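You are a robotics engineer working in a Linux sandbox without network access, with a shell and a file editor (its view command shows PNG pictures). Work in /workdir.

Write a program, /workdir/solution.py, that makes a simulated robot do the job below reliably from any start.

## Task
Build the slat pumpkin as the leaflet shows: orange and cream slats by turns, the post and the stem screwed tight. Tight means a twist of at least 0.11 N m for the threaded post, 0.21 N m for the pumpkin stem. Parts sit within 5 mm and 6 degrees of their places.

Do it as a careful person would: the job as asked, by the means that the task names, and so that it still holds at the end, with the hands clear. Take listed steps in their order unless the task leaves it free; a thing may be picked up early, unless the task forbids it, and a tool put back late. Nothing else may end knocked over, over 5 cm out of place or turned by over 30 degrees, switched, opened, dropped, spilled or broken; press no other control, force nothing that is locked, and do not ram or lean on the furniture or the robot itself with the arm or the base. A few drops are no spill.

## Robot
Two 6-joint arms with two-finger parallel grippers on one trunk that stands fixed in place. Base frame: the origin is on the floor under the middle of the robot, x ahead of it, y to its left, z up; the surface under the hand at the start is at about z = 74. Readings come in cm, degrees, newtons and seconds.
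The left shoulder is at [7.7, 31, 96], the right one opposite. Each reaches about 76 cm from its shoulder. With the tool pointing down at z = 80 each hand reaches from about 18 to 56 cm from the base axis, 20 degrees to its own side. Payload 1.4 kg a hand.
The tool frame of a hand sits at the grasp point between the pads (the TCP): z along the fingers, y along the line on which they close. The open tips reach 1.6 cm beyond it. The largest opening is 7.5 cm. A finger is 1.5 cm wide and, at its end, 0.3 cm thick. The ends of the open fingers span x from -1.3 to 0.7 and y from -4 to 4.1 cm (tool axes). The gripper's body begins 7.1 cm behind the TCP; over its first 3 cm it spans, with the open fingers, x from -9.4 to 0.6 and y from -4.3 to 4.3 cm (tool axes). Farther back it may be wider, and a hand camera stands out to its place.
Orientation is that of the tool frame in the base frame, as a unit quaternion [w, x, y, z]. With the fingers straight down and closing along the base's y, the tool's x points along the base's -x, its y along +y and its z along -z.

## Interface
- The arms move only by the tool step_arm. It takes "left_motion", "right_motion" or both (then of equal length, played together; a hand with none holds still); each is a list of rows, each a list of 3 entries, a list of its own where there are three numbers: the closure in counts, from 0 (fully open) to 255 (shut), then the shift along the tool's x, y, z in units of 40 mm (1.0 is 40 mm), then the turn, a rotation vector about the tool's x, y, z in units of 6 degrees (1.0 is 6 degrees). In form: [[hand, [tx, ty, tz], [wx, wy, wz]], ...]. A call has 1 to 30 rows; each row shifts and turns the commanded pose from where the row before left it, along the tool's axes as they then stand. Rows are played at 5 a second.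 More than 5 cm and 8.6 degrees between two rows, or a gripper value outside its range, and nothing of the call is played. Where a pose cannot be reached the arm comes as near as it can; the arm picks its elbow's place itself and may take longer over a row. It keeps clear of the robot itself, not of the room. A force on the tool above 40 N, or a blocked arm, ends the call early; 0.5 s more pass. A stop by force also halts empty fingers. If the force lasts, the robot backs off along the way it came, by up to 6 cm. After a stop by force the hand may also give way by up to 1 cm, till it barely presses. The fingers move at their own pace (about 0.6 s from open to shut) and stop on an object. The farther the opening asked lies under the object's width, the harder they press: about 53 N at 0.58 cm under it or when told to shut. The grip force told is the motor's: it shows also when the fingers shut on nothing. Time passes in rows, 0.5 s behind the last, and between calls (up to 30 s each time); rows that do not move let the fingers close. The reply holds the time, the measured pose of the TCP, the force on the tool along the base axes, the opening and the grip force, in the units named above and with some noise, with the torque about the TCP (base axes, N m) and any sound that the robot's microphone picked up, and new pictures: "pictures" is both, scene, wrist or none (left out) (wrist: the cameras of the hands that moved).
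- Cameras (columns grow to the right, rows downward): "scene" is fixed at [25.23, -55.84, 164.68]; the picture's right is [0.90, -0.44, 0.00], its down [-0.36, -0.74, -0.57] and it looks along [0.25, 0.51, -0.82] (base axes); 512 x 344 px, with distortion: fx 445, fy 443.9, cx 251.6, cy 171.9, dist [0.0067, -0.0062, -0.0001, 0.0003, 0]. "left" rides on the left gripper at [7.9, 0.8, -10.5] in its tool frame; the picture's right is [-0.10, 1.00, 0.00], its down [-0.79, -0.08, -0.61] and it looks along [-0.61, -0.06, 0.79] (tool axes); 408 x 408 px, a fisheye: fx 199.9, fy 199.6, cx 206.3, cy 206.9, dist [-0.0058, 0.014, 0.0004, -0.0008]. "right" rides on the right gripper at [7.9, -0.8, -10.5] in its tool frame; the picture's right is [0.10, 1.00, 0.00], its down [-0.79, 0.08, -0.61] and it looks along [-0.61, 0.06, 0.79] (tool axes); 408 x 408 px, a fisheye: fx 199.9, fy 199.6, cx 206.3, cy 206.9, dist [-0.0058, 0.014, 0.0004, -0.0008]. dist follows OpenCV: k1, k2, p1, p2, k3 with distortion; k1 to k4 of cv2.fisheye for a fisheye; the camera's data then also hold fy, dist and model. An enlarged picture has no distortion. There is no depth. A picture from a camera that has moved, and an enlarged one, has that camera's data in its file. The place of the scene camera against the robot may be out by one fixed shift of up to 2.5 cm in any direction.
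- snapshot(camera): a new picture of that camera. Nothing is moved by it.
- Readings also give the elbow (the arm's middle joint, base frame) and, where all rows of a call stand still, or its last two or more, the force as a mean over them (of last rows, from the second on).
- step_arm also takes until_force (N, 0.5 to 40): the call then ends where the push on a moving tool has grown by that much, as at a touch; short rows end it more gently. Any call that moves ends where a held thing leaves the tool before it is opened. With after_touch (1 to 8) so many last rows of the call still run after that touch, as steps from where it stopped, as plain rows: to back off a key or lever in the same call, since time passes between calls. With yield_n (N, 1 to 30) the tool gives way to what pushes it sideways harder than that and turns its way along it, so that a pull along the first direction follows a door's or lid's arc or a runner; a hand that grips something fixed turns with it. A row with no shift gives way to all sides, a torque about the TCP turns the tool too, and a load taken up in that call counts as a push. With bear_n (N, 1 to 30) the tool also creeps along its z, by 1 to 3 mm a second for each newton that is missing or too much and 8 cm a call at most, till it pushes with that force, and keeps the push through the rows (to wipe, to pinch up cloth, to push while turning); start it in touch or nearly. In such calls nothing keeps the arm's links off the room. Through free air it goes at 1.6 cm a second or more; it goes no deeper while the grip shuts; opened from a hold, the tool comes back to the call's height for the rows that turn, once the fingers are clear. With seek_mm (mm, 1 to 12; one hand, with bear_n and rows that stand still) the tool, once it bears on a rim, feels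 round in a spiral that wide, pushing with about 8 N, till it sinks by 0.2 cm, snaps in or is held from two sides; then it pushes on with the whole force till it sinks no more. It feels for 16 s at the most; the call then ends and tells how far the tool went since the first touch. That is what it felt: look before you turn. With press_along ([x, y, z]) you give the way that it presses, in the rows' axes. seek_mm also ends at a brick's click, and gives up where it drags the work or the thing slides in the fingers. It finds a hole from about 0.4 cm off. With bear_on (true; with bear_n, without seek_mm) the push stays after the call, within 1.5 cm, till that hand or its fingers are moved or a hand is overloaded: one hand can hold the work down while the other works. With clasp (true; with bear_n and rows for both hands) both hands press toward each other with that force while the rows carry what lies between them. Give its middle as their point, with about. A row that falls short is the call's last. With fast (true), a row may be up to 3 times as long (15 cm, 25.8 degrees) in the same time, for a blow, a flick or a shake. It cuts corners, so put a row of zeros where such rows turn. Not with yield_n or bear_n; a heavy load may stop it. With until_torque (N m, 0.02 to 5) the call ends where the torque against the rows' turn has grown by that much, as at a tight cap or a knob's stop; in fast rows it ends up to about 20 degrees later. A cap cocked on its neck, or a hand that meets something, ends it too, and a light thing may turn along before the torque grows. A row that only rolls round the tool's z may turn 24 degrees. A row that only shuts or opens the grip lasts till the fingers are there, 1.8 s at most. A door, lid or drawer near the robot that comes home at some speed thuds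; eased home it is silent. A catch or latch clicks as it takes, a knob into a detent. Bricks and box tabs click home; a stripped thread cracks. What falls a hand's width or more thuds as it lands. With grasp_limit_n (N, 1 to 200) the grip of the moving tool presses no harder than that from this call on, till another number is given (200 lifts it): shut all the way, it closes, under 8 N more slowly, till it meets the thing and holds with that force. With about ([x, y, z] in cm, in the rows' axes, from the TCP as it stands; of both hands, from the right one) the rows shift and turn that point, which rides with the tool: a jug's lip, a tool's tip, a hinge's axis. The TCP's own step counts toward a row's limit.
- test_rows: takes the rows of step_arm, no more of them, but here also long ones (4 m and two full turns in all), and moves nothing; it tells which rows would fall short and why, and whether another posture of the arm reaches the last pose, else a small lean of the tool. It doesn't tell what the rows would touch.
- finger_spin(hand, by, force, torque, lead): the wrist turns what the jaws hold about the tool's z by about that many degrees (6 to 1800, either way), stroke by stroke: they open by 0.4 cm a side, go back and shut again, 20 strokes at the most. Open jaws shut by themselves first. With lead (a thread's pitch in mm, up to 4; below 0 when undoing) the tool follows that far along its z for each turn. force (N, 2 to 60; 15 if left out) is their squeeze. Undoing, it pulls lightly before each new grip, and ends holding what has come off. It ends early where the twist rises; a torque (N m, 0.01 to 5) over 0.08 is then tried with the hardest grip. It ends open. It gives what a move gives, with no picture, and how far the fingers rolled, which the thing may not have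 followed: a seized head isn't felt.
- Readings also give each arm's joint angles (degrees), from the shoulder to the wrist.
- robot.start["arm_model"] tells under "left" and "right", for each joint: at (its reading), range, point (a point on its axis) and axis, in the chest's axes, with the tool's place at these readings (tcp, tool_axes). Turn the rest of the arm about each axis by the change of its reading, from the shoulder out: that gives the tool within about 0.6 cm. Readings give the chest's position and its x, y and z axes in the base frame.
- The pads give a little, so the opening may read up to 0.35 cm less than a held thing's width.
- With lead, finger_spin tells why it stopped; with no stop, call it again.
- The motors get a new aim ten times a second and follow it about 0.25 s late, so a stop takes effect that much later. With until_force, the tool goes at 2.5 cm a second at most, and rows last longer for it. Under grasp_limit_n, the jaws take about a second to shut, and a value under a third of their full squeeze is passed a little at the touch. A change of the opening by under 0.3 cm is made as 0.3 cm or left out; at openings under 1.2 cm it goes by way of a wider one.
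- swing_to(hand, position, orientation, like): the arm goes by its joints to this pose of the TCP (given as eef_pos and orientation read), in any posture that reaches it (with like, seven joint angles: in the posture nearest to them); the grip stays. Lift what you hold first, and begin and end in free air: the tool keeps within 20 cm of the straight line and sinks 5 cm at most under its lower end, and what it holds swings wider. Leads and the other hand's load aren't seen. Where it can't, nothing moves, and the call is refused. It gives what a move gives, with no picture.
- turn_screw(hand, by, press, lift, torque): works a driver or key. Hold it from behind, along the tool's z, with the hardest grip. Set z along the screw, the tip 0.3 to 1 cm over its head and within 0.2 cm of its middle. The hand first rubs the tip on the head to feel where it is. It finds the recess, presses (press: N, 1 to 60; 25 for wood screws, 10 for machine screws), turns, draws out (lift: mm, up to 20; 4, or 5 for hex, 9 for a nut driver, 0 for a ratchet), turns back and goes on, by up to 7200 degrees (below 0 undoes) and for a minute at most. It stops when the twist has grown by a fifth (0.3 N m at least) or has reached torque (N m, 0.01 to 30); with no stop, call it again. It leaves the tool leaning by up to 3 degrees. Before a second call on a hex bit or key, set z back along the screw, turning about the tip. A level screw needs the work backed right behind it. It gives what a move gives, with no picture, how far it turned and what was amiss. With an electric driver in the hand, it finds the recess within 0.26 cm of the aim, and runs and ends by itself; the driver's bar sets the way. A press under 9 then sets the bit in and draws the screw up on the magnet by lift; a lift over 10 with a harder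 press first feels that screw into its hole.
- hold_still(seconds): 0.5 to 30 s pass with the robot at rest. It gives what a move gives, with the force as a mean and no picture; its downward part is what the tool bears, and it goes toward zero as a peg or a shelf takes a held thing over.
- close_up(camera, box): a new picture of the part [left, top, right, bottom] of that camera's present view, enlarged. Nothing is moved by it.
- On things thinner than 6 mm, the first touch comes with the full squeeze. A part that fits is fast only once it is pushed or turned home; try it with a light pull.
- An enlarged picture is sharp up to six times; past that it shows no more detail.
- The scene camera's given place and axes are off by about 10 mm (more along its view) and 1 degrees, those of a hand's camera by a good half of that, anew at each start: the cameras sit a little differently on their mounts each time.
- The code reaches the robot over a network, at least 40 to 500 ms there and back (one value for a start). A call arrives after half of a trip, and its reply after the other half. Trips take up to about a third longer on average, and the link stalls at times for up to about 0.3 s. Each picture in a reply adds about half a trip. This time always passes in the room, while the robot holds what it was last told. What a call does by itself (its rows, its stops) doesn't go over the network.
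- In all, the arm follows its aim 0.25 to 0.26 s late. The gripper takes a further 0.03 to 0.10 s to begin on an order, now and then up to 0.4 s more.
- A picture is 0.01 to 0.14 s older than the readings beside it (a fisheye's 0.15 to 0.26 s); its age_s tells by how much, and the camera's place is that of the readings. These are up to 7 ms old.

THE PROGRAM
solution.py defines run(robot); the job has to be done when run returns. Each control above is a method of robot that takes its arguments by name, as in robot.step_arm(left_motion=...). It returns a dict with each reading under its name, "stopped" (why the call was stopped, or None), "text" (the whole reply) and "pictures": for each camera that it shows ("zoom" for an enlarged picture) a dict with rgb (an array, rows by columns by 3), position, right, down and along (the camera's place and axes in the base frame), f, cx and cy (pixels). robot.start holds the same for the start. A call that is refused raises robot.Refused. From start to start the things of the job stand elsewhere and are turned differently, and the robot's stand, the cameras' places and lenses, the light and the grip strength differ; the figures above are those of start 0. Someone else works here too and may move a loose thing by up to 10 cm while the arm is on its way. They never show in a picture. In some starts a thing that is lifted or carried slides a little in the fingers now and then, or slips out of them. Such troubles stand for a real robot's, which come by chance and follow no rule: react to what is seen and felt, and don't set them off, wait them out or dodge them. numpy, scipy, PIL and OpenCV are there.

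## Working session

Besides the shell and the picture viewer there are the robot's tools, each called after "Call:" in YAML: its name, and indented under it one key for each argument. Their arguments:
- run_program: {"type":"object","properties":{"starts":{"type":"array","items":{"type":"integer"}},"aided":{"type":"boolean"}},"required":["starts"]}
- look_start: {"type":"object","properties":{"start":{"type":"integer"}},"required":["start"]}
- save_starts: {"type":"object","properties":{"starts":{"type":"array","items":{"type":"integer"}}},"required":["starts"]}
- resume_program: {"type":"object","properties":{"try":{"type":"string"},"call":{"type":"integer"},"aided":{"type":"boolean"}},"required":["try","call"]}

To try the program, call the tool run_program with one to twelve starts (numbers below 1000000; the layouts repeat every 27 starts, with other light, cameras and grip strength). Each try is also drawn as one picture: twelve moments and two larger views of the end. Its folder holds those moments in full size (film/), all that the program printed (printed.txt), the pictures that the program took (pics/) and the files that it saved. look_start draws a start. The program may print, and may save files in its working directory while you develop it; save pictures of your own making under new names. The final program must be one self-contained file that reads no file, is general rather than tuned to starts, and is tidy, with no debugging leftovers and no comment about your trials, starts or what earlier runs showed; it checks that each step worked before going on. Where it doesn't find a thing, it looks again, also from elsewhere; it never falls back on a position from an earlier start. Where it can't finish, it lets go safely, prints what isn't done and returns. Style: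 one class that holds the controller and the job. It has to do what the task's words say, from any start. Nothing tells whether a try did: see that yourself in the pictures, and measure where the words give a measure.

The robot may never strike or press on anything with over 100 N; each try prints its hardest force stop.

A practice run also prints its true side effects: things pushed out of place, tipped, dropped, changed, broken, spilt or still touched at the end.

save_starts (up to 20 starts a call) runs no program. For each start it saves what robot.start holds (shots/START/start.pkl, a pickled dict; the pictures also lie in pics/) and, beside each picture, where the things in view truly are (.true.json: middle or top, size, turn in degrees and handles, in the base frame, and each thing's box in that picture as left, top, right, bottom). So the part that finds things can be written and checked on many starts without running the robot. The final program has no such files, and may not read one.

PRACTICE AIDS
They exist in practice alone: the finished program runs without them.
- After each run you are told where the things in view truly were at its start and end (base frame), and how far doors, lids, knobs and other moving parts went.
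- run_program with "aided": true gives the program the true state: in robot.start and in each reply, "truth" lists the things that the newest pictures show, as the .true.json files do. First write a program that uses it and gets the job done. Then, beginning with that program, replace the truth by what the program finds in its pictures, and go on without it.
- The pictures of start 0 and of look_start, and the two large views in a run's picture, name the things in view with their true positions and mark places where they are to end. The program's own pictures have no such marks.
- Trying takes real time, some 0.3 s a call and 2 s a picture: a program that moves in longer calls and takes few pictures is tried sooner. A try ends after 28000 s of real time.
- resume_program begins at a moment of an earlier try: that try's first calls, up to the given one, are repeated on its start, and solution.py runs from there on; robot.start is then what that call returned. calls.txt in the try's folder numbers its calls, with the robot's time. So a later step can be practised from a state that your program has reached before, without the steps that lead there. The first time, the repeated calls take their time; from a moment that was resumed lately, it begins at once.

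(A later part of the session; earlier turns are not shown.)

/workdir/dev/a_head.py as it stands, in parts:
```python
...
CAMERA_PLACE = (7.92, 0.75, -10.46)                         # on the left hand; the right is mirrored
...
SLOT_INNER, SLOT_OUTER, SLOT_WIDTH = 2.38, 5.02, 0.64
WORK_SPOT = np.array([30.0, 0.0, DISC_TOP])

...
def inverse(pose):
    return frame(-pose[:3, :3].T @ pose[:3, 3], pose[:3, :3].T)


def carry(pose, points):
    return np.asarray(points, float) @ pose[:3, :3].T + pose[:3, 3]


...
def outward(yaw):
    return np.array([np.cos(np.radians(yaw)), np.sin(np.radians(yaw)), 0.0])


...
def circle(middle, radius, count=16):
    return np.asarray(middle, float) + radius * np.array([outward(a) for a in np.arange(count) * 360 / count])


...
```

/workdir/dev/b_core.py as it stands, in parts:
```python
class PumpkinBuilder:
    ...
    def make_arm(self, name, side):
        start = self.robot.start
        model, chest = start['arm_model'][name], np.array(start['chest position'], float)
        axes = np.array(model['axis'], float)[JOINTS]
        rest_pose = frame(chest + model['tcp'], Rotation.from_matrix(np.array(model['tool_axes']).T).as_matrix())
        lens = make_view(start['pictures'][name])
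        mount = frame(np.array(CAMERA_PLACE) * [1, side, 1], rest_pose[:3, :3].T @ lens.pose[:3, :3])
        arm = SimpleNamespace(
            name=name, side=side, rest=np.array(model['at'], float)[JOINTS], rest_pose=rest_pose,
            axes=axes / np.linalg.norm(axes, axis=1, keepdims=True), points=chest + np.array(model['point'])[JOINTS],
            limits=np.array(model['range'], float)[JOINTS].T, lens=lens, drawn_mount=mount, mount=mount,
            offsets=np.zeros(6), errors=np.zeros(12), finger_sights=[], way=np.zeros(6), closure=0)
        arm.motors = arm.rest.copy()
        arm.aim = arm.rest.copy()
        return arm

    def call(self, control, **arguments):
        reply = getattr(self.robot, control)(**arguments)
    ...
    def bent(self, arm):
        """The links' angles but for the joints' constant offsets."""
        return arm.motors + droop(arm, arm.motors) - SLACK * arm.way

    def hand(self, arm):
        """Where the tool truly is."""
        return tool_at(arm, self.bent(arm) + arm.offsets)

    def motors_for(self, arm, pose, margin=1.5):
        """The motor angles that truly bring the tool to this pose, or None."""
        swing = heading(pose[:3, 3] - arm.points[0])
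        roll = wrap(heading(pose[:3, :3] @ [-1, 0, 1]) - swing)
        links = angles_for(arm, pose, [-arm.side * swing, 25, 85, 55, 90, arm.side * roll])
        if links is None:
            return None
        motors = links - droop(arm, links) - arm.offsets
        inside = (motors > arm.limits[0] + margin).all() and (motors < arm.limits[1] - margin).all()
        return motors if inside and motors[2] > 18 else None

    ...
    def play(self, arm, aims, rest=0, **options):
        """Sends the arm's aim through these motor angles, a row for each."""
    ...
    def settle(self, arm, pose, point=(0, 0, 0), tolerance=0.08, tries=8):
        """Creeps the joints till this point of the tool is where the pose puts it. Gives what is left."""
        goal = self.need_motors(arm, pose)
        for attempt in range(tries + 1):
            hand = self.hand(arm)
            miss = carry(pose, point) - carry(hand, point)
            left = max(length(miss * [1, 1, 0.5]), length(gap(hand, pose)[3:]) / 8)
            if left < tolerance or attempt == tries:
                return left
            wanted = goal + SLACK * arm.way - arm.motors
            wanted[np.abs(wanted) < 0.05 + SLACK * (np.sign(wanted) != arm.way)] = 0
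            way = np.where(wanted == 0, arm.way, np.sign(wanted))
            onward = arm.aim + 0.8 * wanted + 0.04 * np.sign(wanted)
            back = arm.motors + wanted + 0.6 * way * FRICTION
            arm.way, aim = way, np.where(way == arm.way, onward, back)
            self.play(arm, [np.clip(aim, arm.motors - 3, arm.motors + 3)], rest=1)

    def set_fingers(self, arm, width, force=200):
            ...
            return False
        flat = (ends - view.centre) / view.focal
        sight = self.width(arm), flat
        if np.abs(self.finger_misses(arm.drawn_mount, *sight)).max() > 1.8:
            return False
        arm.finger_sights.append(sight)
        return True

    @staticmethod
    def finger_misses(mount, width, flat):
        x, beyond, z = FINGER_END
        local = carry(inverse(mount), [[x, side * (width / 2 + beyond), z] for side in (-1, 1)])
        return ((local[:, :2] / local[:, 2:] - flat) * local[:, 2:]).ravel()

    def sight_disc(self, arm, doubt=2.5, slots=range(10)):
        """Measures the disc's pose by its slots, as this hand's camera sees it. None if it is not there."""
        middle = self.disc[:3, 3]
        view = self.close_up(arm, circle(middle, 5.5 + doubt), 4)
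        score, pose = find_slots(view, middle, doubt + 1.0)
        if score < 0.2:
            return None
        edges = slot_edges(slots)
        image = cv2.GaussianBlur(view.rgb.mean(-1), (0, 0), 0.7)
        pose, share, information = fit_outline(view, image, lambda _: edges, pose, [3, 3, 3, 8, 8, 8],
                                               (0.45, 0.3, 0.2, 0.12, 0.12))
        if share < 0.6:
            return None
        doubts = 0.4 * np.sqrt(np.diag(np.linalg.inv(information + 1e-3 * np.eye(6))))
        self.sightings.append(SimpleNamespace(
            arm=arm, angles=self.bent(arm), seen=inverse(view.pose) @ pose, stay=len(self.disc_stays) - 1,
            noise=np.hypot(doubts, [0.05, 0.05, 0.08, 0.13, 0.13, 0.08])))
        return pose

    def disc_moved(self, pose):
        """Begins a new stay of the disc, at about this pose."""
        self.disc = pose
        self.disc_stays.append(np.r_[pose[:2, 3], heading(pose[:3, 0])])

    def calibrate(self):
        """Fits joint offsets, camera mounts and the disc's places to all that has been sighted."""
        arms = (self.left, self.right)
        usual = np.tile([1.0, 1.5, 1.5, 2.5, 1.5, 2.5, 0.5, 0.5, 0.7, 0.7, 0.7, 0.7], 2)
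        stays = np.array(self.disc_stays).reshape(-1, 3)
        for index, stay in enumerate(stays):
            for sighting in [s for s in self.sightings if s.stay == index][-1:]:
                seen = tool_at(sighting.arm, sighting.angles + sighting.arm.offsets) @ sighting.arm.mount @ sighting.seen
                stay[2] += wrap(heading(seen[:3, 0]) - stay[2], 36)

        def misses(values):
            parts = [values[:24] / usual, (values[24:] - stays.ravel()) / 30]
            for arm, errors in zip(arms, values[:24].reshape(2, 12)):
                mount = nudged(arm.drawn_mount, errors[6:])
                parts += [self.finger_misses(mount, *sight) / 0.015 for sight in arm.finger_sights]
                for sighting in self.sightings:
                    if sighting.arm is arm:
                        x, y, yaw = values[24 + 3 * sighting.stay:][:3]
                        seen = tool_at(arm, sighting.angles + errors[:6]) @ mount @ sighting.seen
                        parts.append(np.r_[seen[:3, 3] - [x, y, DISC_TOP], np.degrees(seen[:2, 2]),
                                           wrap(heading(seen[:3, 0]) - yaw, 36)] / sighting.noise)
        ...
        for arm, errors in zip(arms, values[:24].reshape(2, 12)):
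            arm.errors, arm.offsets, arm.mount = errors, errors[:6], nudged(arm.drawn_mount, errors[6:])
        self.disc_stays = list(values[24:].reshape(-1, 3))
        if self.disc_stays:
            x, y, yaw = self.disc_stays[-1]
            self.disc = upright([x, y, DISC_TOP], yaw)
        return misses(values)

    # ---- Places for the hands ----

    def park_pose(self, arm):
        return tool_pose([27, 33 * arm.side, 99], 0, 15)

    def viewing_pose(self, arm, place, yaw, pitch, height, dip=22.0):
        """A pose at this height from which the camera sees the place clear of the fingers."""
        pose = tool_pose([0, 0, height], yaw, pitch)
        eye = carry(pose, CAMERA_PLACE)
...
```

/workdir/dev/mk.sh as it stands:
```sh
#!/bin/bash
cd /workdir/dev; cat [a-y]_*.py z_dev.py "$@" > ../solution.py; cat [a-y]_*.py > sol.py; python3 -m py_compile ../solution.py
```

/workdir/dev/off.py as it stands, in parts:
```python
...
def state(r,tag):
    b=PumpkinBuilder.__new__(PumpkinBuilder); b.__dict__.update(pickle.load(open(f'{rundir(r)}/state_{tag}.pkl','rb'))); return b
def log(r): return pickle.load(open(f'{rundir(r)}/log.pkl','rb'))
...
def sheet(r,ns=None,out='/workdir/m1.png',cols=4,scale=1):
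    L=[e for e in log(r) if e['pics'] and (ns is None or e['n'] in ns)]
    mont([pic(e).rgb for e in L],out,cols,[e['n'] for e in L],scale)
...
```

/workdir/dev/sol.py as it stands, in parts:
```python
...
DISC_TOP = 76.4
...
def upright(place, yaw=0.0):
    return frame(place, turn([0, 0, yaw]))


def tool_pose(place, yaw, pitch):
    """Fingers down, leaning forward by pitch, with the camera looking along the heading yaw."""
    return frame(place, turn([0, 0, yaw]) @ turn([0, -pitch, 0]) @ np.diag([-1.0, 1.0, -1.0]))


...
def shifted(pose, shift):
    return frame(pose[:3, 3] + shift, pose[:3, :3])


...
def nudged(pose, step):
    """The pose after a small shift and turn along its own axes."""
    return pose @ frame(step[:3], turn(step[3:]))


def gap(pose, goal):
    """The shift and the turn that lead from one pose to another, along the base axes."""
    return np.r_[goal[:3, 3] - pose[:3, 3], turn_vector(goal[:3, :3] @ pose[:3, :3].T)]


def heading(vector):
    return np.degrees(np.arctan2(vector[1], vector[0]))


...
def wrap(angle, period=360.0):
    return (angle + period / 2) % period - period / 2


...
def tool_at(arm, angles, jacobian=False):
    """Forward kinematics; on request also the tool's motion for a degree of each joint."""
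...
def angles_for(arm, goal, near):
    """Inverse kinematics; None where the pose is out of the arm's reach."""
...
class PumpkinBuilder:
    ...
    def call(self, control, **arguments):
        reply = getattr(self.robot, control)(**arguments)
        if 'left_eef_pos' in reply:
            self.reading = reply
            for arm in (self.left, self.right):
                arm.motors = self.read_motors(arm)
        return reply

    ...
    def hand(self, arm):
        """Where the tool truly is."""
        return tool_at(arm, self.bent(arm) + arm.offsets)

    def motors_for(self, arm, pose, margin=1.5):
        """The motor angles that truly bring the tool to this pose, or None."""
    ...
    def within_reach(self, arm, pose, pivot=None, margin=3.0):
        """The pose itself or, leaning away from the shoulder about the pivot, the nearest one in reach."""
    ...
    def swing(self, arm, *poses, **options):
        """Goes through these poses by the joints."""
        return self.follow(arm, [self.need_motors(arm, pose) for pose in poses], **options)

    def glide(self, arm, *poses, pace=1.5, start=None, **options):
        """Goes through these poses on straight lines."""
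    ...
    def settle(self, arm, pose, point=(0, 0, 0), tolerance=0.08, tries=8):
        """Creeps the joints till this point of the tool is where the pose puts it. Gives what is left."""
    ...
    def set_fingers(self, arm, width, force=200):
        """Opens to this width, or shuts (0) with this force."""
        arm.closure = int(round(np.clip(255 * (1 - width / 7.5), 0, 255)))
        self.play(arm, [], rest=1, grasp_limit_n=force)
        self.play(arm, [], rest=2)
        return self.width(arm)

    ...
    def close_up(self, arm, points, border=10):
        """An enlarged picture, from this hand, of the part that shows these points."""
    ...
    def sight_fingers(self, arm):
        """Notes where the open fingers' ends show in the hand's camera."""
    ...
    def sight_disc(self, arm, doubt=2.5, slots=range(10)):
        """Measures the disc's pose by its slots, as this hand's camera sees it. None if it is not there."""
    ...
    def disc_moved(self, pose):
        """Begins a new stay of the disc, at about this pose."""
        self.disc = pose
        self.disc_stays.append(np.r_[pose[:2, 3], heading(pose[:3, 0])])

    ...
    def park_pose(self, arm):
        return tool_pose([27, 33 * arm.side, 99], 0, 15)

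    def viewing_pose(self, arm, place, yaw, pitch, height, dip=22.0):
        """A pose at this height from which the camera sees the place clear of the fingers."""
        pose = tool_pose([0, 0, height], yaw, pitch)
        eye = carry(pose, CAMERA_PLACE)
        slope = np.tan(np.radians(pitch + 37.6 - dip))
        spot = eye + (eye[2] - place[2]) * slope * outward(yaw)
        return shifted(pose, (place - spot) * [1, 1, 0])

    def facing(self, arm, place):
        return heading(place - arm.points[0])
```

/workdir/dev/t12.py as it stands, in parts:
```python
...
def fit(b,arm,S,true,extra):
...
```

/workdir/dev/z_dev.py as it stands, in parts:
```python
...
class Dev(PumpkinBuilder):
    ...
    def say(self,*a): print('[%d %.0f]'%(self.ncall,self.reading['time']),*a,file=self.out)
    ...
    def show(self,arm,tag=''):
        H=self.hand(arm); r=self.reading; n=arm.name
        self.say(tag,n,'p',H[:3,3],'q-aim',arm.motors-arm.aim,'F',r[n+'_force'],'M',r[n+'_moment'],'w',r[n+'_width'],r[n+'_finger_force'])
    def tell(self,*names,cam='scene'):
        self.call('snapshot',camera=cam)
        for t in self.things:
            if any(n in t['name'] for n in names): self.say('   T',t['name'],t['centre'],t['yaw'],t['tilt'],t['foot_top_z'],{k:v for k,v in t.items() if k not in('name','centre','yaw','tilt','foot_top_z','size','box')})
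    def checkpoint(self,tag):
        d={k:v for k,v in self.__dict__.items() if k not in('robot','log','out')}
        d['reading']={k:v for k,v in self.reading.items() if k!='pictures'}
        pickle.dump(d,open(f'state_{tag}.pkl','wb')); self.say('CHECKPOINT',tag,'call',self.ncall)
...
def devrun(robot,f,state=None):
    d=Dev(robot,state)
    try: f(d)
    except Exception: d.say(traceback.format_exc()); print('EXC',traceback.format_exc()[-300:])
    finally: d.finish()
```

```bash
cd /workdir/dev; cat > t13.py <<'E'
from t12 import *
for st,b,arm,S,true in D:
    r,e=fit(b,arm,S,true,[0,0,0,4,0]); v=r.x
    print(st,arm.name,round(r.cost*2),e.std(0),np.median(np.abs(e),0),'off',v[:6],'shift',v[24:27])
    print('    start',tool_at(arm,arm.rest)[:3,3],gap(tool_at(arm,arm.rest),tool_at(arm,arm.rest+v[:6]))[:3]+v[24:27], end=' ')
    off=arm.offsets; arm.offsets=np.zeros(6)
    for p in ([35,30*arm.side,90],[40,20*arm.side,80],[30,0,88]):
        q=b.motors_for(arm,tool_pose(p,0,0)); print(gap(tool_at(arm,q),tool_at(arm,q+v[:6]))[:3]+v[24:27],end=' ')
    print()
    if (st,arm.name) in ((3,'left'),):
        for s,x in zip(S,e): print('      ',s.angles,x)
E
python3 t13.py
```

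```text
1 left 96 [0.04 0.05 0.07 0.08 0.09 0.11] [0.03 0.03 0.04 0.07 0.1  0.08] off [-0.28  0.35  0.11 -0.57  1.36 -0.67] shift [-0.42 -0.68  0.25]
    start [28.49 43.31 98.98] [-0.47 -0.07  0.08] [-0.27 -0.09  0.01] [-0.2  -0.09 -0.04] [ 0.11 -0.33 -0.11] 
1 right 53 [0.03 0.03 0.05 0.08 0.07 0.09] [0.02 0.02 0.03 0.05 0.06 0.06] off [-0.54  0.4  -0.55  1.69 -2.71 -2.73] shift [ 0.66 -0.55 -0.07]
    start [ 32.09 -23.24  96.32] [ 0.12 -0.33  0.15] [ 0.23 -0.24  0.08] [ 0.12 -0.43  0.07] [ 0.06 -0.78  0.16] 
2 left 115 [0.05 0.07 0.06 0.14 0.14 0.08] [0.04 0.03 0.04 0.1  0.09 0.06] off [-0.81  0.82 -1.17 -2.08 -0.3  -1.64] shift [-1.59 -0.4   0.26]
    start [26.92 45.87 96.1 ] [-0.58  0.7   0.23] [-0.16  0.07  0.13] [-0.12 -0.21  0.  ] [-0.28 -0.98  0.1 ] 
2 right 95 [0.04 0.04 0.06 0.08 0.08 0.12] [0.03 0.02 0.05 0.06 0.06 0.09] off [ 0.33  0.75 -0.42  0.6   0.74 -3.49] shift [ 0.4  -0.07  0.21]
    start [ 34.18 -19.92  96.37] [ 0.36 -0.4   0.03] [ 0.32 -0.39  0.06] [ 0.23 -0.4  -0.06] [ 0.31 -0.45 -0.11] 
3 left 280 [0.16 0.09 0.18 0.28 0.17 0.1 ] [0.03 0.03 0.05 0.08 0.06 0.04] off [-0.71  0.58 -1.    3.48  0.79 -3.2 ] shift [ 0.64 -0.68 -0.29]
    start [29.27 41.17 96.04] [-0.5  -0.3   0.16] [-0.33  0.14  0.09] [-0.12  0.44 -0.04] [ 0.47  0.75 -0.1 ] 
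       [39.02 18.42 81.31 55.02 90.45  0.95] [-0.01  0.09 -0.05  0.02 -0.02  0.05]
       [ 39.66   5.09 109.89  28.91  90.05   3.73] [ 0.   -0.02 -0.04  0.09 -0.11  0.03]
       [ 44.51  43.37  72.26  36.4  107.51  28.04] [-0.01  0.01 -0.03  0.07  0.01  0.  ]
       [ 45.66  53.48  57.85  48.73 125.19  78.86] [-0.1  -0.01  0.01  0.23 -0.01  0.01]
       [ 42.87  50.85  67.86  27.47 109.93  28.72] [-0.03 -0.05  0.01  0.23  0.04 -0.02]
       [ 25.07  17.25  92.03  42.29  61.62 -25.66] [ 0.04  0.03 -0.08 -0.01  0.02  0.1 ]
       [ 43.93  52.14  30.7   74.43 104.74  68.64] [-0.02 -0.01  0.07  0.08 -0.05 -0.05]
       [ 48.34  50.48  39.47  72.32 112.61  64.25] [-0.07  0.04  0.06  0.13 -0.02 -0.01]
       [39.89 60.68 36.39 66.23 95.14 46.64] [ 0.17  0.07  0.05 -0.    0.1   0.26]
       [ 41.99  62.69  35.65  61.85 101.73  23.25] [-0.01 -0.16  0.05 -0.04  0.1  -0.16]
       [ 46.14  58.37  52.15  46.46 131.39  63.54] [ 0.03 -0.18  0.16  0.06  0.18 -0.07]
       [40.14 41.1  55.79 59.31 90.48  3.06] [-0.03  0.02  0.02 -0.01  0.13 -0.06]
       [ 44.43  58.1   47.08  61.19  88.39 -78.04] [-0.7   0.34 -0.77  1.29 -0.71 -0.22]
       [36.35 16.67 95.78 40.42 82.45 -1.25] [ 0.03 -0.02  0.04 -0.1   0.04  0.05]
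       [ 44.36  36.11  79.16  31.48 106.8   29.17] [-0.03 -0.04 -0.02  0.08  0.03  0.  ]
       [40.15 43.8  63.56 41.45 99.99 42.56] [-0.05  0.04 -0.07  0.16 -0.07 -0.03]
       [37.23 38.78 65.74 54.83 79.21 25.66] [-0.02 -0.01 -0.   -0.09  0.07  0.04]
       [38.58 53.53 31.81 71.85 91.18 48.65] [ 0.13 -0.03  0.16 -0.18 -0.04 -0.01]
       [ 37.76  38.86  55.78  64.59  87.96 -27.14] [-0.03  0.04 -0.01  0.02  0.15 -0.08]
       [ 30.59   7.74 117.77   4.22  72.16 -29.75] [ 0.15 -0.01 -0.05  0.01 -0.04  0.19]
       [ 24.05  41.54  48.99  70.07  54.62 -67.86] [ 0.01 -0.01 -0.06 -0.15  0.18 -0.04]
       [35.35 53.03 33.12 66.93 81.58 32.34] [ 0.12 -0.01  0.1  -0.04  0.07  0.04]
3 right 160 [0.1  0.06 0.07 0.23 0.11 0.08] [0.04 0.01 0.03 0.07 0.06 0.06] off [ 0.08  0.17 -0.16  4.61 -0.43 -1.55] shift [ 1.87 -0.3  -0.12]
    start [ 30.48 -25.31  96.35] [ 0.01 -0.55  0.25] [ 0.03 -0.26  0.29] [ 0.03 -0.72  0.26] [ 0.46 -1.65  0.19] 
4 left 48 [0.03 0.05 0.03 0.1  0.09 0.05] [0.02 0.02 0.01 0.06 0.06 0.03] off [-0.31  0.52 -0.12  0.82  0.8  -2.88] shift [ 0.15 -0.33  0.25]
    start [28.43 42.41 96.16] [-0.27  0.1   0.18] [-0.18  0.28  0.12] [-0.13  0.4   0.05] [ 0.24  0.44 -0.02] 
4 right 177 [0.04 0.08 0.09 0.12 0.19 0.16] [0.03 0.03 0.07 0.11 0.14 0.1 ] off [-0.41  0.5   0.25  2.98 -0.87  0.15] shift [ 1.28 -0.29  0.08]
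    start [ 23.13 -49.61 101.34] [ 0.36  0.65 -0.05] [-0.14 -0.22  0.04] [-0.2  -0.66  0.01] [ 0.32 -1.32 -0.07] 
```

```bash
cd /workdir/dev; python3 - <<'E'
import re
s=open('b_core.py').read()
s=s.replace("offsets=np.zeros(6), errors=np.zeros(12), finger_sights","offsets=np.zeros(6), foot=np.zeros(3), errors=np.zeros(15), finger_sights")
s=s.replace("""        arm.aim = arm.rest.copy()
        return arm
""","""        arm.aim = arm.rest.copy()
        arm.ahead = angles_for(arm, tool_pose([37, 30 * side, 88], 0, 0), [0, 25, 85, 55, 90, 0])
        return arm
""")
s=s.replace("return tool_at(arm, self.bent(arm) + arm.offsets)","return shifted(tool_at(arm, self.bent(arm) + arm.offsets), arm.foot)")
s=s.replace("links = angles_for(arm, pose, [","links = angles_for(arm, shifted(pose, -arm.foot), [")
a=s.index("    def calibrate(self):"); b=s.index("    # ---- Places for the hands")
s=s[:a]+'''    @staticmethod
    def apply_errors(arm, errors):
        """The tool's reading is nearly true straight ahead; the arm's foot makes up for the offsets there."""
        arm.errors, arm.offsets, arm.mount = errors, errors[:6], nudged(arm.drawn_mount, errors[6:12])
        arm.foot = errors[12:] + tool_at(arm, arm.ahead)[:3, 3] - tool_at(arm, arm.ahead + arm.offsets)[:3, 3]

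    @staticmethod
    def sighted_pose(sighting):
        arm = sighting.arm
        return shifted(tool_at(arm, sighting.angles + arm.offsets), arm.foot) @ arm.mount @ sighting.seen

    def calibrate(self):
        """Fits joint offsets, camera mounts and the disc's places to all that has been sighted."""
        arms = (self.left, self.right)
        usual = np.tile([0.6, 0.8, 1.0, 3.0, 1.5, 2.5, 0.5, 0.5, 0.9, 0.7, 0.7, 0.7, 0.3, 0.3, 0.2], 2)
        stays = np.array(self.disc_stays).reshape(-1, 3)
        for index, sighting in {s.stay: s for s in self.sightings}.items():
            stays[index, 2] += wrap(heading(self.sighted_pose(sighting)[:3, 0]) - stays[index, 2], 36)

        def misses(values):
            parts = [values[:30] / usual, (values[30:] - stays.ravel()) / 30]
            for arm, errors in zip(arms, values[:30].reshape(2, 15)):
                self.apply_errors(arm, errors)
                parts += [self.finger_misses(arm.mount, *sight) / 0.015 for sight in arm.finger_sights]
            for sighting in self.sightings:
                x, y, yaw = values[30 + 3 * sighting.stay:][:3]
                seen = self.sighted_pose(sighting)
                parts.append(np.r_[seen[:3, 3] - [x, y, DISC_TOP], np.degrees(seen[:2, 2]),
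                                   wrap(heading(seen[:3, 0]) - yaw, 36)] / sighting.noise)
            return np.concatenate(parts)

        values = np.r_[self.left.errors, self.right.errors, stays.ravel()]
        weights = np.ones(len(misses(values)))
        for _ in range(3):
            values = least_squares(lambda v: misses(v) * weights, values, method='lm', max_nfev=4 * len(values)).x
            weights = (1 + (misses(values) / 3) ** 2) ** -0.5
        self.disc_stays = list(values[30:].reshape(-1, 3))
        if self.disc_stays:
            x, y, yaw = self.disc_stays[-1]
            self.disc = upright([x, y, DISC_TOP], yaw)
        return misses(values)

'''+s[b:]
s=s.replace("""            self.play(arm, [np.clip(aim, arm.motors - 3, arm.motors + 3)], rest=1)
""","""            if 'out of reach' in self.play(arm, [np.clip(aim, arm.motors - 3, arm.motors + 3)], rest=1)['text']:
                return left
""")
open('b_core.py','w').write(s)
E
./mk.sh e5.py; cat > t14.py <<'E'
from off import *
def upg(b):
    for a in (b.left,b.right):
        a.errors=np.zeros(15); a.ahead=angles_for(a, tool_pose([37, 30 * a.side, 88], 0, 0), [0, 25, 85, 55, 90, 0]); b.apply_errors(a,a.errors)
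import time
for r in ['007','008_start1','008_start2','008_start3','008_start4']:
    b=state(r,'cal'); upg(b); t=time.time(); m=b.calibrate(); print(r,round(time.time()-t,1),np.median(np.abs(m)).round(2),b.disc_stays,getattr(b,'true',''),'\n',b.left.errors,'\n',b.right.errors)
E
python3 t14.py; python3 -c "
from off import *
L=[e for e in log('007') if e['pics'] and e['n']>=95]
print([(e['n'],e['kw']) for e in L]); sheet('007',[e['n'] for e in L],cols=3)"
```

```text
007 0.7 0.47 [array([45.81,  3.19,  8.3 ]), array([30.78,  0.61, 18.97])]  
 [-0.26  0.7  -0.79 -0.52  0.27  0.63 -0.47 -0.91  0.03 -0.19  0.14 -0.17 -0.09  0.24 -0.08] 
 [-0.73 -0.17 -1.95 -5.84 -1.95 -1.32 -0.27 -0.23  1.68 -0.74 -0.13  0.61  0.09 -0.24 -0.  ]
008_start1 1.7 0.45 [array([57.43,  0.09,  1.78])] [(np.float64(57.4), np.float64(0.0), 2.0)] 
 [-0.06  0.33  0.1  -0.56  1.36 -0.69  0.18 -0.38  0.48 -0.55 -0.48 -0.01 -0.14  0.09 -0.  ] 
 [-0.75  0.37 -0.52  1.68 -2.71 -2.71  0.59 -0.01  0.03 -0.4   0.29  0.22  0.14 -0.09  0.06]
008_start2 1.7 0.52 [array([  50.62,    9.32, -134.51])] [(np.float64(50.6), np.float64(9.3), -134.0)] 
 [-0.3   0.76 -1.1  -2.1  -0.3  -1.65 -0.15  0.   -0.52 -0.29 -0.05  0.53  0.03  0.22  0.09] 
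 [-0.17  0.71 -0.39  0.6   0.74 -3.45  0.43 -0.29  0.68 -0.02 -0.27  0.5  -0.03 -0.22  0.02]
008_start3 1.9 0.48 [array([ 49.2 ,  -3.84, -23.34])] [(np.float64(49.1), np.float64(-3.8), -23.0)] 
 [-0.28  0.7  -0.99  3.37  0.8  -3.    0.02  0.38  1.3  -0.61 -0.04 -0.07  0.01  0.24  0.07] 
 [-0.2   0.22 -0.18  4.61 -0.43 -1.53  0.35 -0.32 -0.85 -0.67  0.76 -0.47 -0.01 -0.24  0.28]
008_start4 1.9 0.48 [array([ 44.18,  -2.53, 158.02])] [(np.float64(44.0), np.float64(-2.5), 158.0)] 
 [-0.32  0.49 -0.1   0.83  0.8  -2.88 -0.24 -0.   -0.34  0.09 -0.11  0.42 -0.02  0.26  0.1 ] 
 [-0.39  0.46  0.27  3.   -0.86  0.13  0.11 -0.19 -0.3   0.87  0.56 -0.74  0.02 -0.26  0.01]
[(95, {'camera': 'scene'}), (96, {'camera': 'left', 'box': [188, 82, 234, 305]}), (98, {'camera': 'right', 'box': [149, 165, 239, 288]}), (99, {'camera': 'right', 'box': [179, 169, 228, 209]}), (101, {'camera': 'right', 'box': [210, 156, 269, 196]})]
```

View /workdir/m1.png

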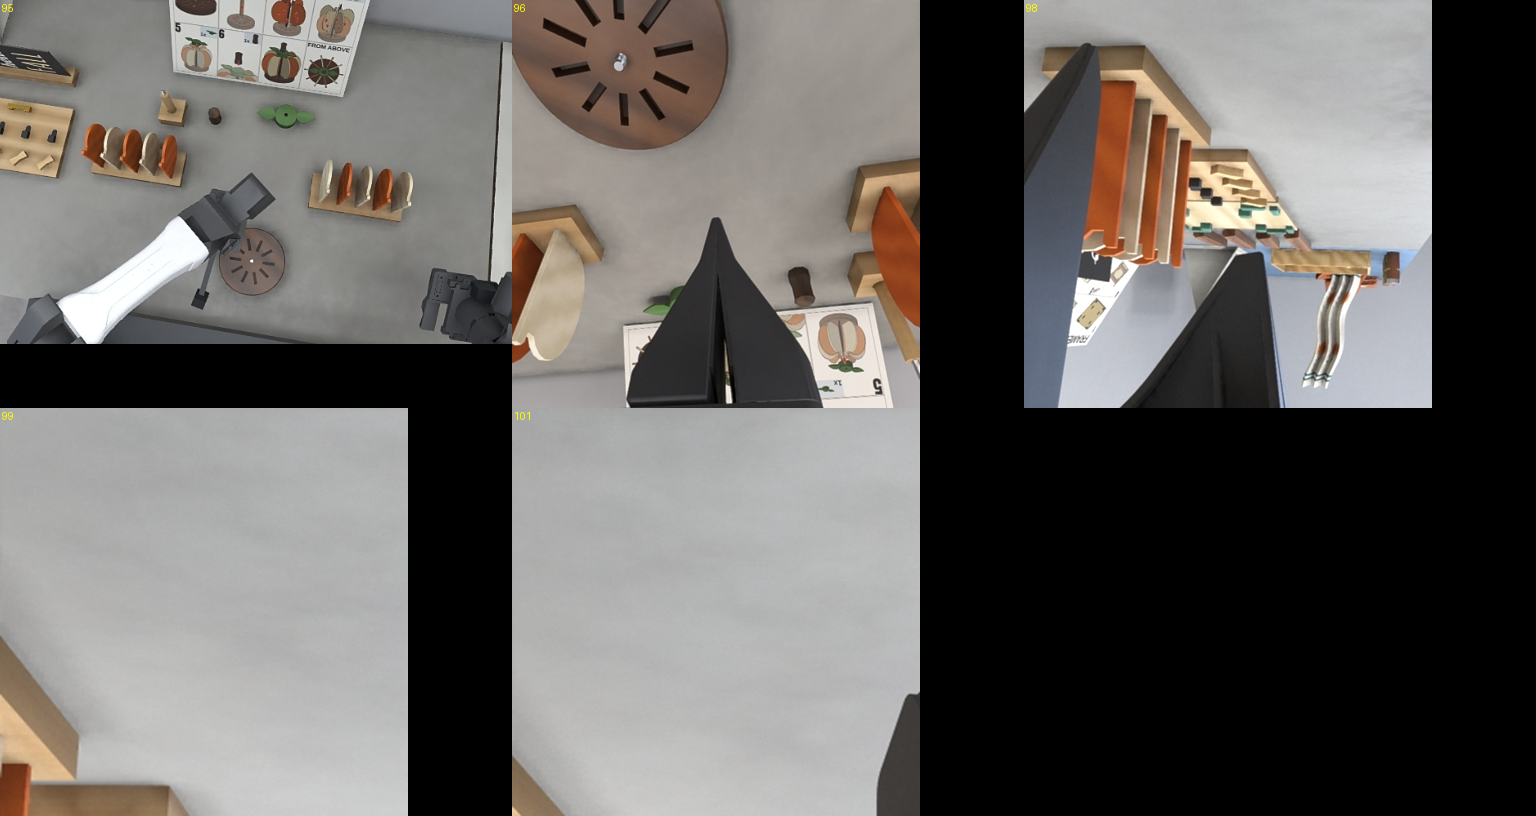

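```bash
cd /workdir/dev; sed -i 's/WORK_SPOT = np.array(\[30.0, 0.0, DISC_TOP\])/WORK_SPOT = np.array([32.5, 0.0, DISC_TOP])/' a_head.py
cat > p_prep.txt <<'E'
def prepare(d):
    for arm in (d.left,d.right):
        d.swing(arm,d.park_pose(arm),tool_pose([25,25*arm.side,88],-50*arm.side,0),rest=2,pace=3.5); d.say('fingers',d.sight_fingers(arm)); d.swing(arm,d.park_pose(arm),pace=3.5)
    d.tell('disc'); t=d.truth['slotted disc']; c=np.array(t['centre']); c[2]=DISC_TOP
    d.calibrate(); d.disc_moved(upright(c+[1,1,0],0))
    arm=d.left if c[1]>0 else d.right
    yaw=d.facing(arm,c)
    for pitch,z,doubt in ((25,97,6),(30,89,3)):
        d.swing(arm,d.within_reach(arm,d.viewing_pose(arm,d.disc[:3,3],yaw,pitch,z)),rest=2); d.say(d.sight_disc(arm,doubt) is not None); d.calibrate(); d.say(d.disc[:3,3],arm.errors)
    d.set_fingers(arm,3.0)
    for pitch in range(15,60,2):
        g=tool_pose([0,0,0],yaw,pitch); g=shifted(g,d.disc[:3,3]+[0,0,0.2]+0.25*outward(yaw)-carry(g,[0.68,0,1.58]))
        if d.motors_for(arm,shifted(g,[0,0,5]),4) is not None: break
    d.say('pitch',pitch)
    d.glide(arm,shifted(g,[0,0,5]),shifted(g,[0,0,2])); d.say('settle',d.settle(arm,shifted(g,[0,0,2])))
    d.glide(arm,g,pace=0.5); d.say('settle',d.settle(arm,g,tolerance=0.12))
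    d.set_fingers(arm,0); d.show(arm)
    held=inverse(d.hand(arm))@d.disc
    dy=wrap(18-heading(d.disc[:3,0]),36)
    goal=upright(WORK_SPOT,heading(d.disc[:3,0])+dy)
    d.glide(arm,shifted(d.hand(arm),[-6,0,0]),goal@inverse(held),pace=1.0); d.show(arm); d.say('settle',d.settle(arm,goal@inverse(held),tolerance=0.2))
    d.set_fingers(arm,3.0); d.glide(arm,shifted(d.hand(arm),[0,0,10])); d.set_fingers(arm,7.5); d.tell('disc')
    d.disc_moved(goal)
    for a in (arm,d.left if arm is d.right else d.right):
        f=d.facing(a,WORK_SPOT)
        for k,(dyaw,pitch,z) in enumerate(((-45,20,97),(0,30,88),(-50,10,90),(-100,12,93),(10,5,87),(60,15,89),(100,12,92))):
            d.swing(a,d.within_reach(a,d.viewing_pose(a,WORK_SPOT,f+dyaw*a.side,pitch,z)),rest=2,pace=3.5); d.say(d.sight_disc(a,6.0 if k==0 else 2.0) is not None)
            if k==0: d.calibrate()
        d.swing(a,d.park_pose(a),pace=3.5)
    t0=time.time(); m=d.calibrate(); d.say('cal',time.time()-t0,np.std(m),np.abs(m).max(),d.disc[:3,3],heading(d.disc[:3,0]),'\n',d.left.errors,'\n',d.right.errors); d.tell('disc')
    d.checkpoint('cal')
E
cat p_prep.txt - > e6.py <<'E'
def job(d):
    prepare(d)
    arm=d.left; c=np.array(d.truth['threaded post']['centre']); yaw=d.facing(arm,c)
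    box=lambda z0,z1,r=2.5: np.vstack([circle([c[0],c[1],z0],r),circle([c[0],c[1],z1],r)])
    d.swing(arm,tool_pose([45,c[1]-6,99],20,40),rest=2); d.close_up(arm,box(74,90))
    for pitch in range(25,60):
        g=tool_pose([c[0],c[1],87.3],yaw,pitch)
        if d.motors_for(arm,shifted(g,[0,0,5]),3) is not None: break
    d.say('pitch',pitch,'cam',carry(g,CAMERA_PLACE))
    d.set_fingers(arm,4.5)
    d.swing(arm,nudged(shifted(g,[0,0,3]),[0,0,-6,0,0,0]),rest=2); d.close_up(arm,box(74,90))
    d.glide(arm,shifted(g,[0,0,3.5])); d.settle(arm,shifted(g,[0,0,3.5])); d.close_up(arm,box(84,90)); d.tell('post')
    d.glide(arm,g,pace=0.7); d.show(arm); d.say('settle',d.settle(arm,g)); d.close_up(arm,box(78,90)); d.call('close_up',camera='scene',box=[0,0,512,344])
    d.set_fingers(arm,0); d.show(arm); d.tell('post')
    held=inverse(d.hand(arm))@upright([c[0],c[1],74.6])
    d.glide(arm,shifted(g,[0,0,4.5]),pace=0.7); d.show(arm); d.tell('post')
    p=shifted(g,[0,0,4.5]); p1=shifted(p,[-3,-9,0]); p2=shifted(p,[-20,-10,0])
    d.glide(arm,d.within_reach(arm,p1),p2); d.tell('post')
    over=upright(d.disc[:3,3]+[0,0,3],-25)@inverse(held)
    d.glide(arm,over); d.say('settle',d.settle(arm,over,point=held[:3,3])); d.tell('post','disc'); d.held=held
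    c=d.disc[:3,3]; d.close_up(arm,box(76,92,3)); d.close_up(arm,box(76,81,2))
    o=d.right; d.swing(o,d.viewing_pose(o,c+[0,0,3],50,35,83,dip=15),rest=2); d.close_up(o,box(76,92,3)); d.close_up(o,box(76,81,2))
    d.checkpoint('post')
def run(robot): devrun(robot,job)
E
./mk.sh e6.py
```

```text
(no output)
```

Call:
run_program:
  starts: [3]
  aided: true

```text
start 3: the program ran to its end; ended at 188 s after 110 calls; force stops 0; side effects: pk post is still touched; picture: runs/009_start3/film.png
truly, at the start (base frame, cm): slotted disc middle [49.1, -3.8, 75.8], turned -23.0 degrees; orange pumpkin slat middle [50.5, 28.7, 81.7], turned 0.0 degrees; cream pumpkin slat middle [50.5, 24.6, 81.7], turned 0.0 degrees; orange pumpkin slat middle [50.5, -26.4, 81.7], turned 0.0 degrees; cream pumpkin slat middle [50.5, 16.4, 81.7], turned 0.0 degrees; orange pumpkin slat middle [50.5, 20.5, 81.7], turned 0.0 degrees; cream pumpkin slat middle [50.5, -22.3, 81.7], turned 0.0 degrees; orange pumpkin slat middle [50.5, 12.3, 81.7], turned 0.0 degrees; cream pumpkin slat middle [50.5, -38.7, 81.7], turned 0.0 degrees; orange pumpkin slat middle [50.5, -34.6, 81.7], turned 0.0 degrees; cream pumpkin slat middle [50.5, -30.5, 81.7], turned 0.0 degrees; leaf cap middle [63.0, -24.6, 75.1], turned -63.0 degrees; threaded post middle [62.5, 15.0, 82.2], turned -90.0 degrees; pumpkin stem middle [65.1, -13.3, 76.4], turned -94.0 degrees; bow tie joiner middle [45.5, 41.9, 75.6], turned -90.0 degrees; bow tie joiner middle [45.5, 48.3, 75.6], turned -90.0 degrees
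truly, at the end (base frame, cm): slotted disc middle [32.8, -0.2, 75.8], turned -17.0 degrees; orange pumpkin slat middle [50.5, 28.7, 81.7], turned 0.0 degrees; cream pumpkin slat middle [50.5, 24.6, 81.7], turned 0.0 degrees; orange pumpkin slat middle [50.5, -26.4, 81.7], turned 0.0 degrees; cream pumpkin slat middle [50.5, 16.4, 81.7], turned 0.0 degrees; orange pumpkin slat middle [50.5, 20.5, 81.7], turned 0.0 degrees; cream pumpkin slat middle [50.5, -22.3, 81.7], turned 0.0 degrees; orange pumpkin slat middle [50.5, 12.3, 81.7], turned 0.0 degrees; cream pumpkin slat middle [50.5, -38.7, 81.7], turned 0.0 degrees; orange pumpkin slat middle [50.5, -34.6, 81.7], turned 0.0 degrees; cream pumpkin slat middle [50.5, -30.5, 81.7], turned 0.0 degrees; leaf cap middle [63.0, -24.6, 75.1], turned -63.0 degrees; threaded post middle [32.8, -0.1, 86.7], turned -115.0 degrees; pumpkin stem middle [65.1, -13.3, 76.4], turned -94.0 degrees; leaflet middle [81.8, -2.6, 87.3], turned -89.0 degrees
```

```bash
cd /workdir/dev; grep -v 'taken\|True' ../runs/009_start3/out.txt | cut -c1-200; python3 -c "
from off import *
L=[e for e in log('009') if e['pics'] and e['n']>=76 and e['control']=='close_up']
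sheet('009',[e['n'] for e in L],cols=4)"
```

```text
[7 14]    T slotted disc [49.1, -3.8, 75.8] -23.0 0 [74.0, 77.6] {}
[9 18] [49.32 -3.71 76.4 ] [-0.    0.21  0.29  3.16 -0.13  0.14  0.47 -0.06 -0.91  0.31  0.32 -0.45  0.    0.    0.04]
[11 21] [48.95 -3.38 76.4 ] [-0.    0.13  0.15  3.44 -0.9  -2.22  0.4  -0.06 -0.91  0.29  0.56 -0.43  0.   -0.    0.05]
[13 25] pitch 15
[22 39] settle 0.11814984528073726
[24 42] settle 0.11446297402100997
[26 44]  right p [49.38 -3.14 78.08] q-aim [ 0.16 -0.68 -0.59  0.37  0.25 -0.3 ] F [-0.1, 1.8, 2.8] M [-0.15, 0.02, 0.01] w 0.65 57.1
[27 49]  right p [33.69  0.33 78.19] q-aim [-0.69  0.92 -1.18  0.04 -0.02 -0.38] F [4.9, 2.2, 0.3] M [0.12, 0.1, 0.04] w 0.65 56.8
[29 52] settle 0.1263299047029036
[35 59]    T slotted disc [32.8, -0.2, 75.8] -17.0 0 [74.0, 77.6] {}
[65 125] cal 0.6508581638336182 0.8086470293409014 3.283408038129496 [32.88 -0.15 76.4 ] 18.587989498018437 
 [-0.15  0.33  0.    2.74  1.04 -2.74  0.04  0.39  1.28 -0.57 -0.14 -0.03  0.01  0.26  0.04] 
 [-0.14 -0.11  0.49  4.11 -0.16 -1.56  0.38 -0.26 -0.89 -0.46  0.61 -0.39 -0.01 -0.26  0.15]
[66 125]    T slotted disc [32.8, -0.2, 75.8] -17.0 0 [74.0, 77.6] {}
[66 125] CHECKPOINT cal call 66
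[68 130] pitch 29 cam [51.1  18.8  92.61]
[77 141]    T threaded post [62.5, 15.0, 82.2] -90.0 0 [74.6, 89.9] {}
[78 145]  left p [62.13 15.15 86.33] q-aim [ 0.19  1.25  0.2   0.54 -0.21  0.25] F [8.0, -3.0, 0.0] M [-0.06, 0.07, 0.02] w 4.5 0.1
[86 155] settle 0.2739415415430543
[90 159]  left p [62.31 15.23 87.14] q-aim [ 0.06  0.59  0.86 -0.79 -0.53 -0.19] F [6.1, -1.4, -0.5] M [0.0, 0.02, -0.01] w 1.77 56.6
[91 159]    T threaded post [62.5, 15.0, 82.3] -90.0 0 [74.6, 89.9] {}
[92 162]  left p [62.28 15.22 91.38] q-aim [-0.24 -1.01  1.92 -0.91  0.6   0.23] F [-10.7, 2.7, -3.7] M [-0.03, -0.12, 0.0] w 1.77 57.2
[93 162]    T threaded post [62.2, 15.0, 86.5] -90.0 0 [78.9, 94.2] {}
[95 168]    T threaded post [42.5, 5.1, 86.4] -90.0 1 [78.8, 94.1] {}
[104 182] settle 0.1837981423173261
[105 182]    T slotted disc [32.8, -0.2, 75.8] -17.0 0 [74.0, 77.6] {}
[105 182]    T threaded post [32.8, -0.2, 86.8] -115.0 0 [79.1, 94.4] {}
[108 187]    > right hand out of reach, approached as far as the arm can: row 13 (row 13: the arm would meet the other arm; short by 1.0 cm and 1.0 degrees)
[110 187] CHECKPOINT post call 110
```

View /workdir/m1.png

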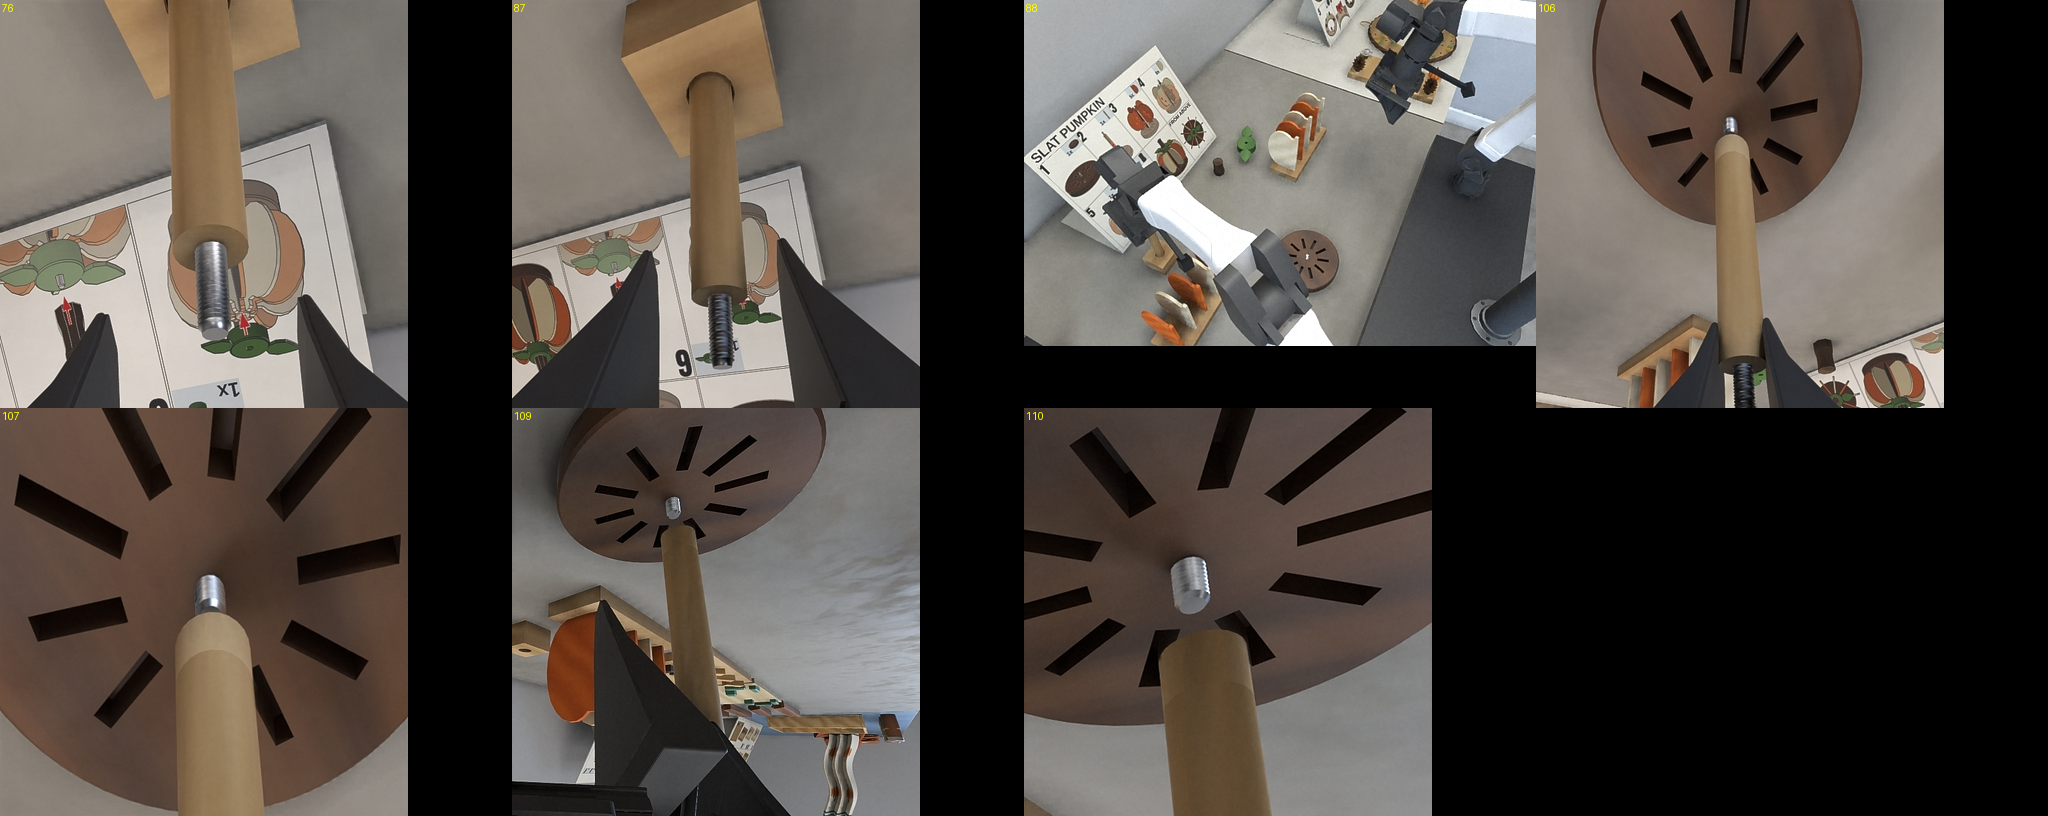

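```bash
cd /workdir/dev; cat > e7.py <<'E'
def job(d):
    arm=d.left; o=d.right; held=d.held; c=d.disc[:3,3]
    box=lambda z0,z1,r=2.5: np.vstack([circle([c[0],c[1],z0],r),circle([c[0],c[1],z1],r)])
    d.swing(o,d.viewing_pose(o,c+[0,0,1],60,25,84,dip=28),rest=2)
    at=lambda h,yaw: upright(c+[0,0,h],yaw)@inverse(held)
    d.glide(arm,at(1.8,20)); d.say('settle',d.settle(arm,at(1.7,20),point=held[:3,3])); d.tell('post'); d.show(arm)
    for h in (1.3,0.9,0.5,0.1,-0.3):
        d.glide(arm,at(h,20),pace=0.2,start=at(h+0.4,20),rest=3); d.show(arm,h); d.tell('post')
    d.close_up(o,box(76,80,1.5))
    for yaw in (-10,-40,-70):
        d.glide(arm,*[at(-0.3,y) for y in np.arange(yaw+25,yaw-1,-5)],start=at(-0.3,yaw+30),rest=3); d.show(arm,yaw); d.tell('post','disc')
    d.close_up(o,box(76,80,1.5))
    d.set_fingers(arm,4.0); d.tell('post','disc'); d.show(arm)
    d.glide(arm,shifted(d.hand(arm),[0,0,6])); d.tell('post','disc'); d.close_up(o,box(76,80,1.5))
    d.checkpoint('stand')
def run(robot): devrun(robot,job,'/workdir/runs/009_start3/state_post.pkl')
E
./mk.sh e7.py
```

```text
(no output)
```

Call:
resume_program:
  try: "009_start3"
  call: 110
  aided: true

```text
start 3: the program ran to its end; ended at 212 s after 28 calls; force stops 0; side effects: none; picture: runs/010_start3/film.png
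truly, at the start (base frame, cm): slotted disc middle [49.1, -3.8, 75.8], turned -23.0 degrees; orange pumpkin slat middle [50.5, 28.7, 81.7], turned 0.0 degrees; cream pumpkin slat middle [50.5, 24.6, 81.7], turned 0.0 degrees; orange pumpkin slat middle [50.5, -26.4, 81.7], turned 0.0 degrees; cream pumpkin slat middle [50.5, 16.4, 81.7], turned 0.0 degrees; orange pumpkin slat middle [50.5, 20.5, 81.7], turned 0.0 degrees; cream pumpkin slat middle [50.5, -22.3, 81.7], turned 0.0 degrees; orange pumpkin slat middle [50.5, 12.3, 81.7], turned 0.0 degrees; cream pumpkin slat middle [50.5, -38.7, 81.7], turned 0.0 degrees; orange pumpkin slat middle [50.5, -34.6, 81.7], turned 0.0 degrees; cream pumpkin slat middle [50.5, -30.5, 81.7], turned 0.0 degrees; leaf cap middle [63.0, -24.6, 75.1], turned -63.0 degrees; threaded post middle [62.5, 15.0, 82.2], turned -90.0 degrees; pumpkin stem middle [65.1, -13.3, 76.4], turned -94.0 degrees; bow tie joiner middle [45.5, 41.9, 75.6], turned -90.0 degrees; bow tie joiner middle [45.5, 48.3, 75.6], turned -90.0 degrees
truly, at the end (base frame, cm): slotted disc middle [32.8, -0.1, 75.8], turned -17.0 degrees; orange pumpkin slat middle [50.5, 28.7, 81.7], turned 0.0 degrees; cream pumpkin slat middle [50.5, 24.6, 81.7], turned 0.0 degrees; orange pumpkin slat middle [50.5, -26.4, 81.7], turned 0.0 degrees; cream pumpkin slat middle [50.5, 16.4, 81.7], turned 0.0 degrees; orange pumpkin slat middle [50.5, 20.5, 81.7], turned 0.0 degrees; cream pumpkin slat middle [50.5, -22.3, 81.7], turned 0.0 degrees; orange pumpkin slat middle [50.5, 12.3, 81.7], turned 0.0 degrees; cream pumpkin slat middle [50.5, -38.7, 81.7], turned 0.0 degrees; orange pumpkin slat middle [50.5, -34.6, 81.7], turned 0.0 degrees; cream pumpkin slat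 middle [50.5, -30.5, 81.7], turned 0.0 degrees; leaf cap middle [63.0, -24.6, 75.1], turned -63.0 degrees; threaded post middle [30.6, 7.9, 77.0], turned 178.0 degrees; pumpkin stem middle [65.1, -13.3, 76.4], turned -94.0 degrees; leaflet middle [81.8, -2.6, 87.3], turned -89.0 degrees
```

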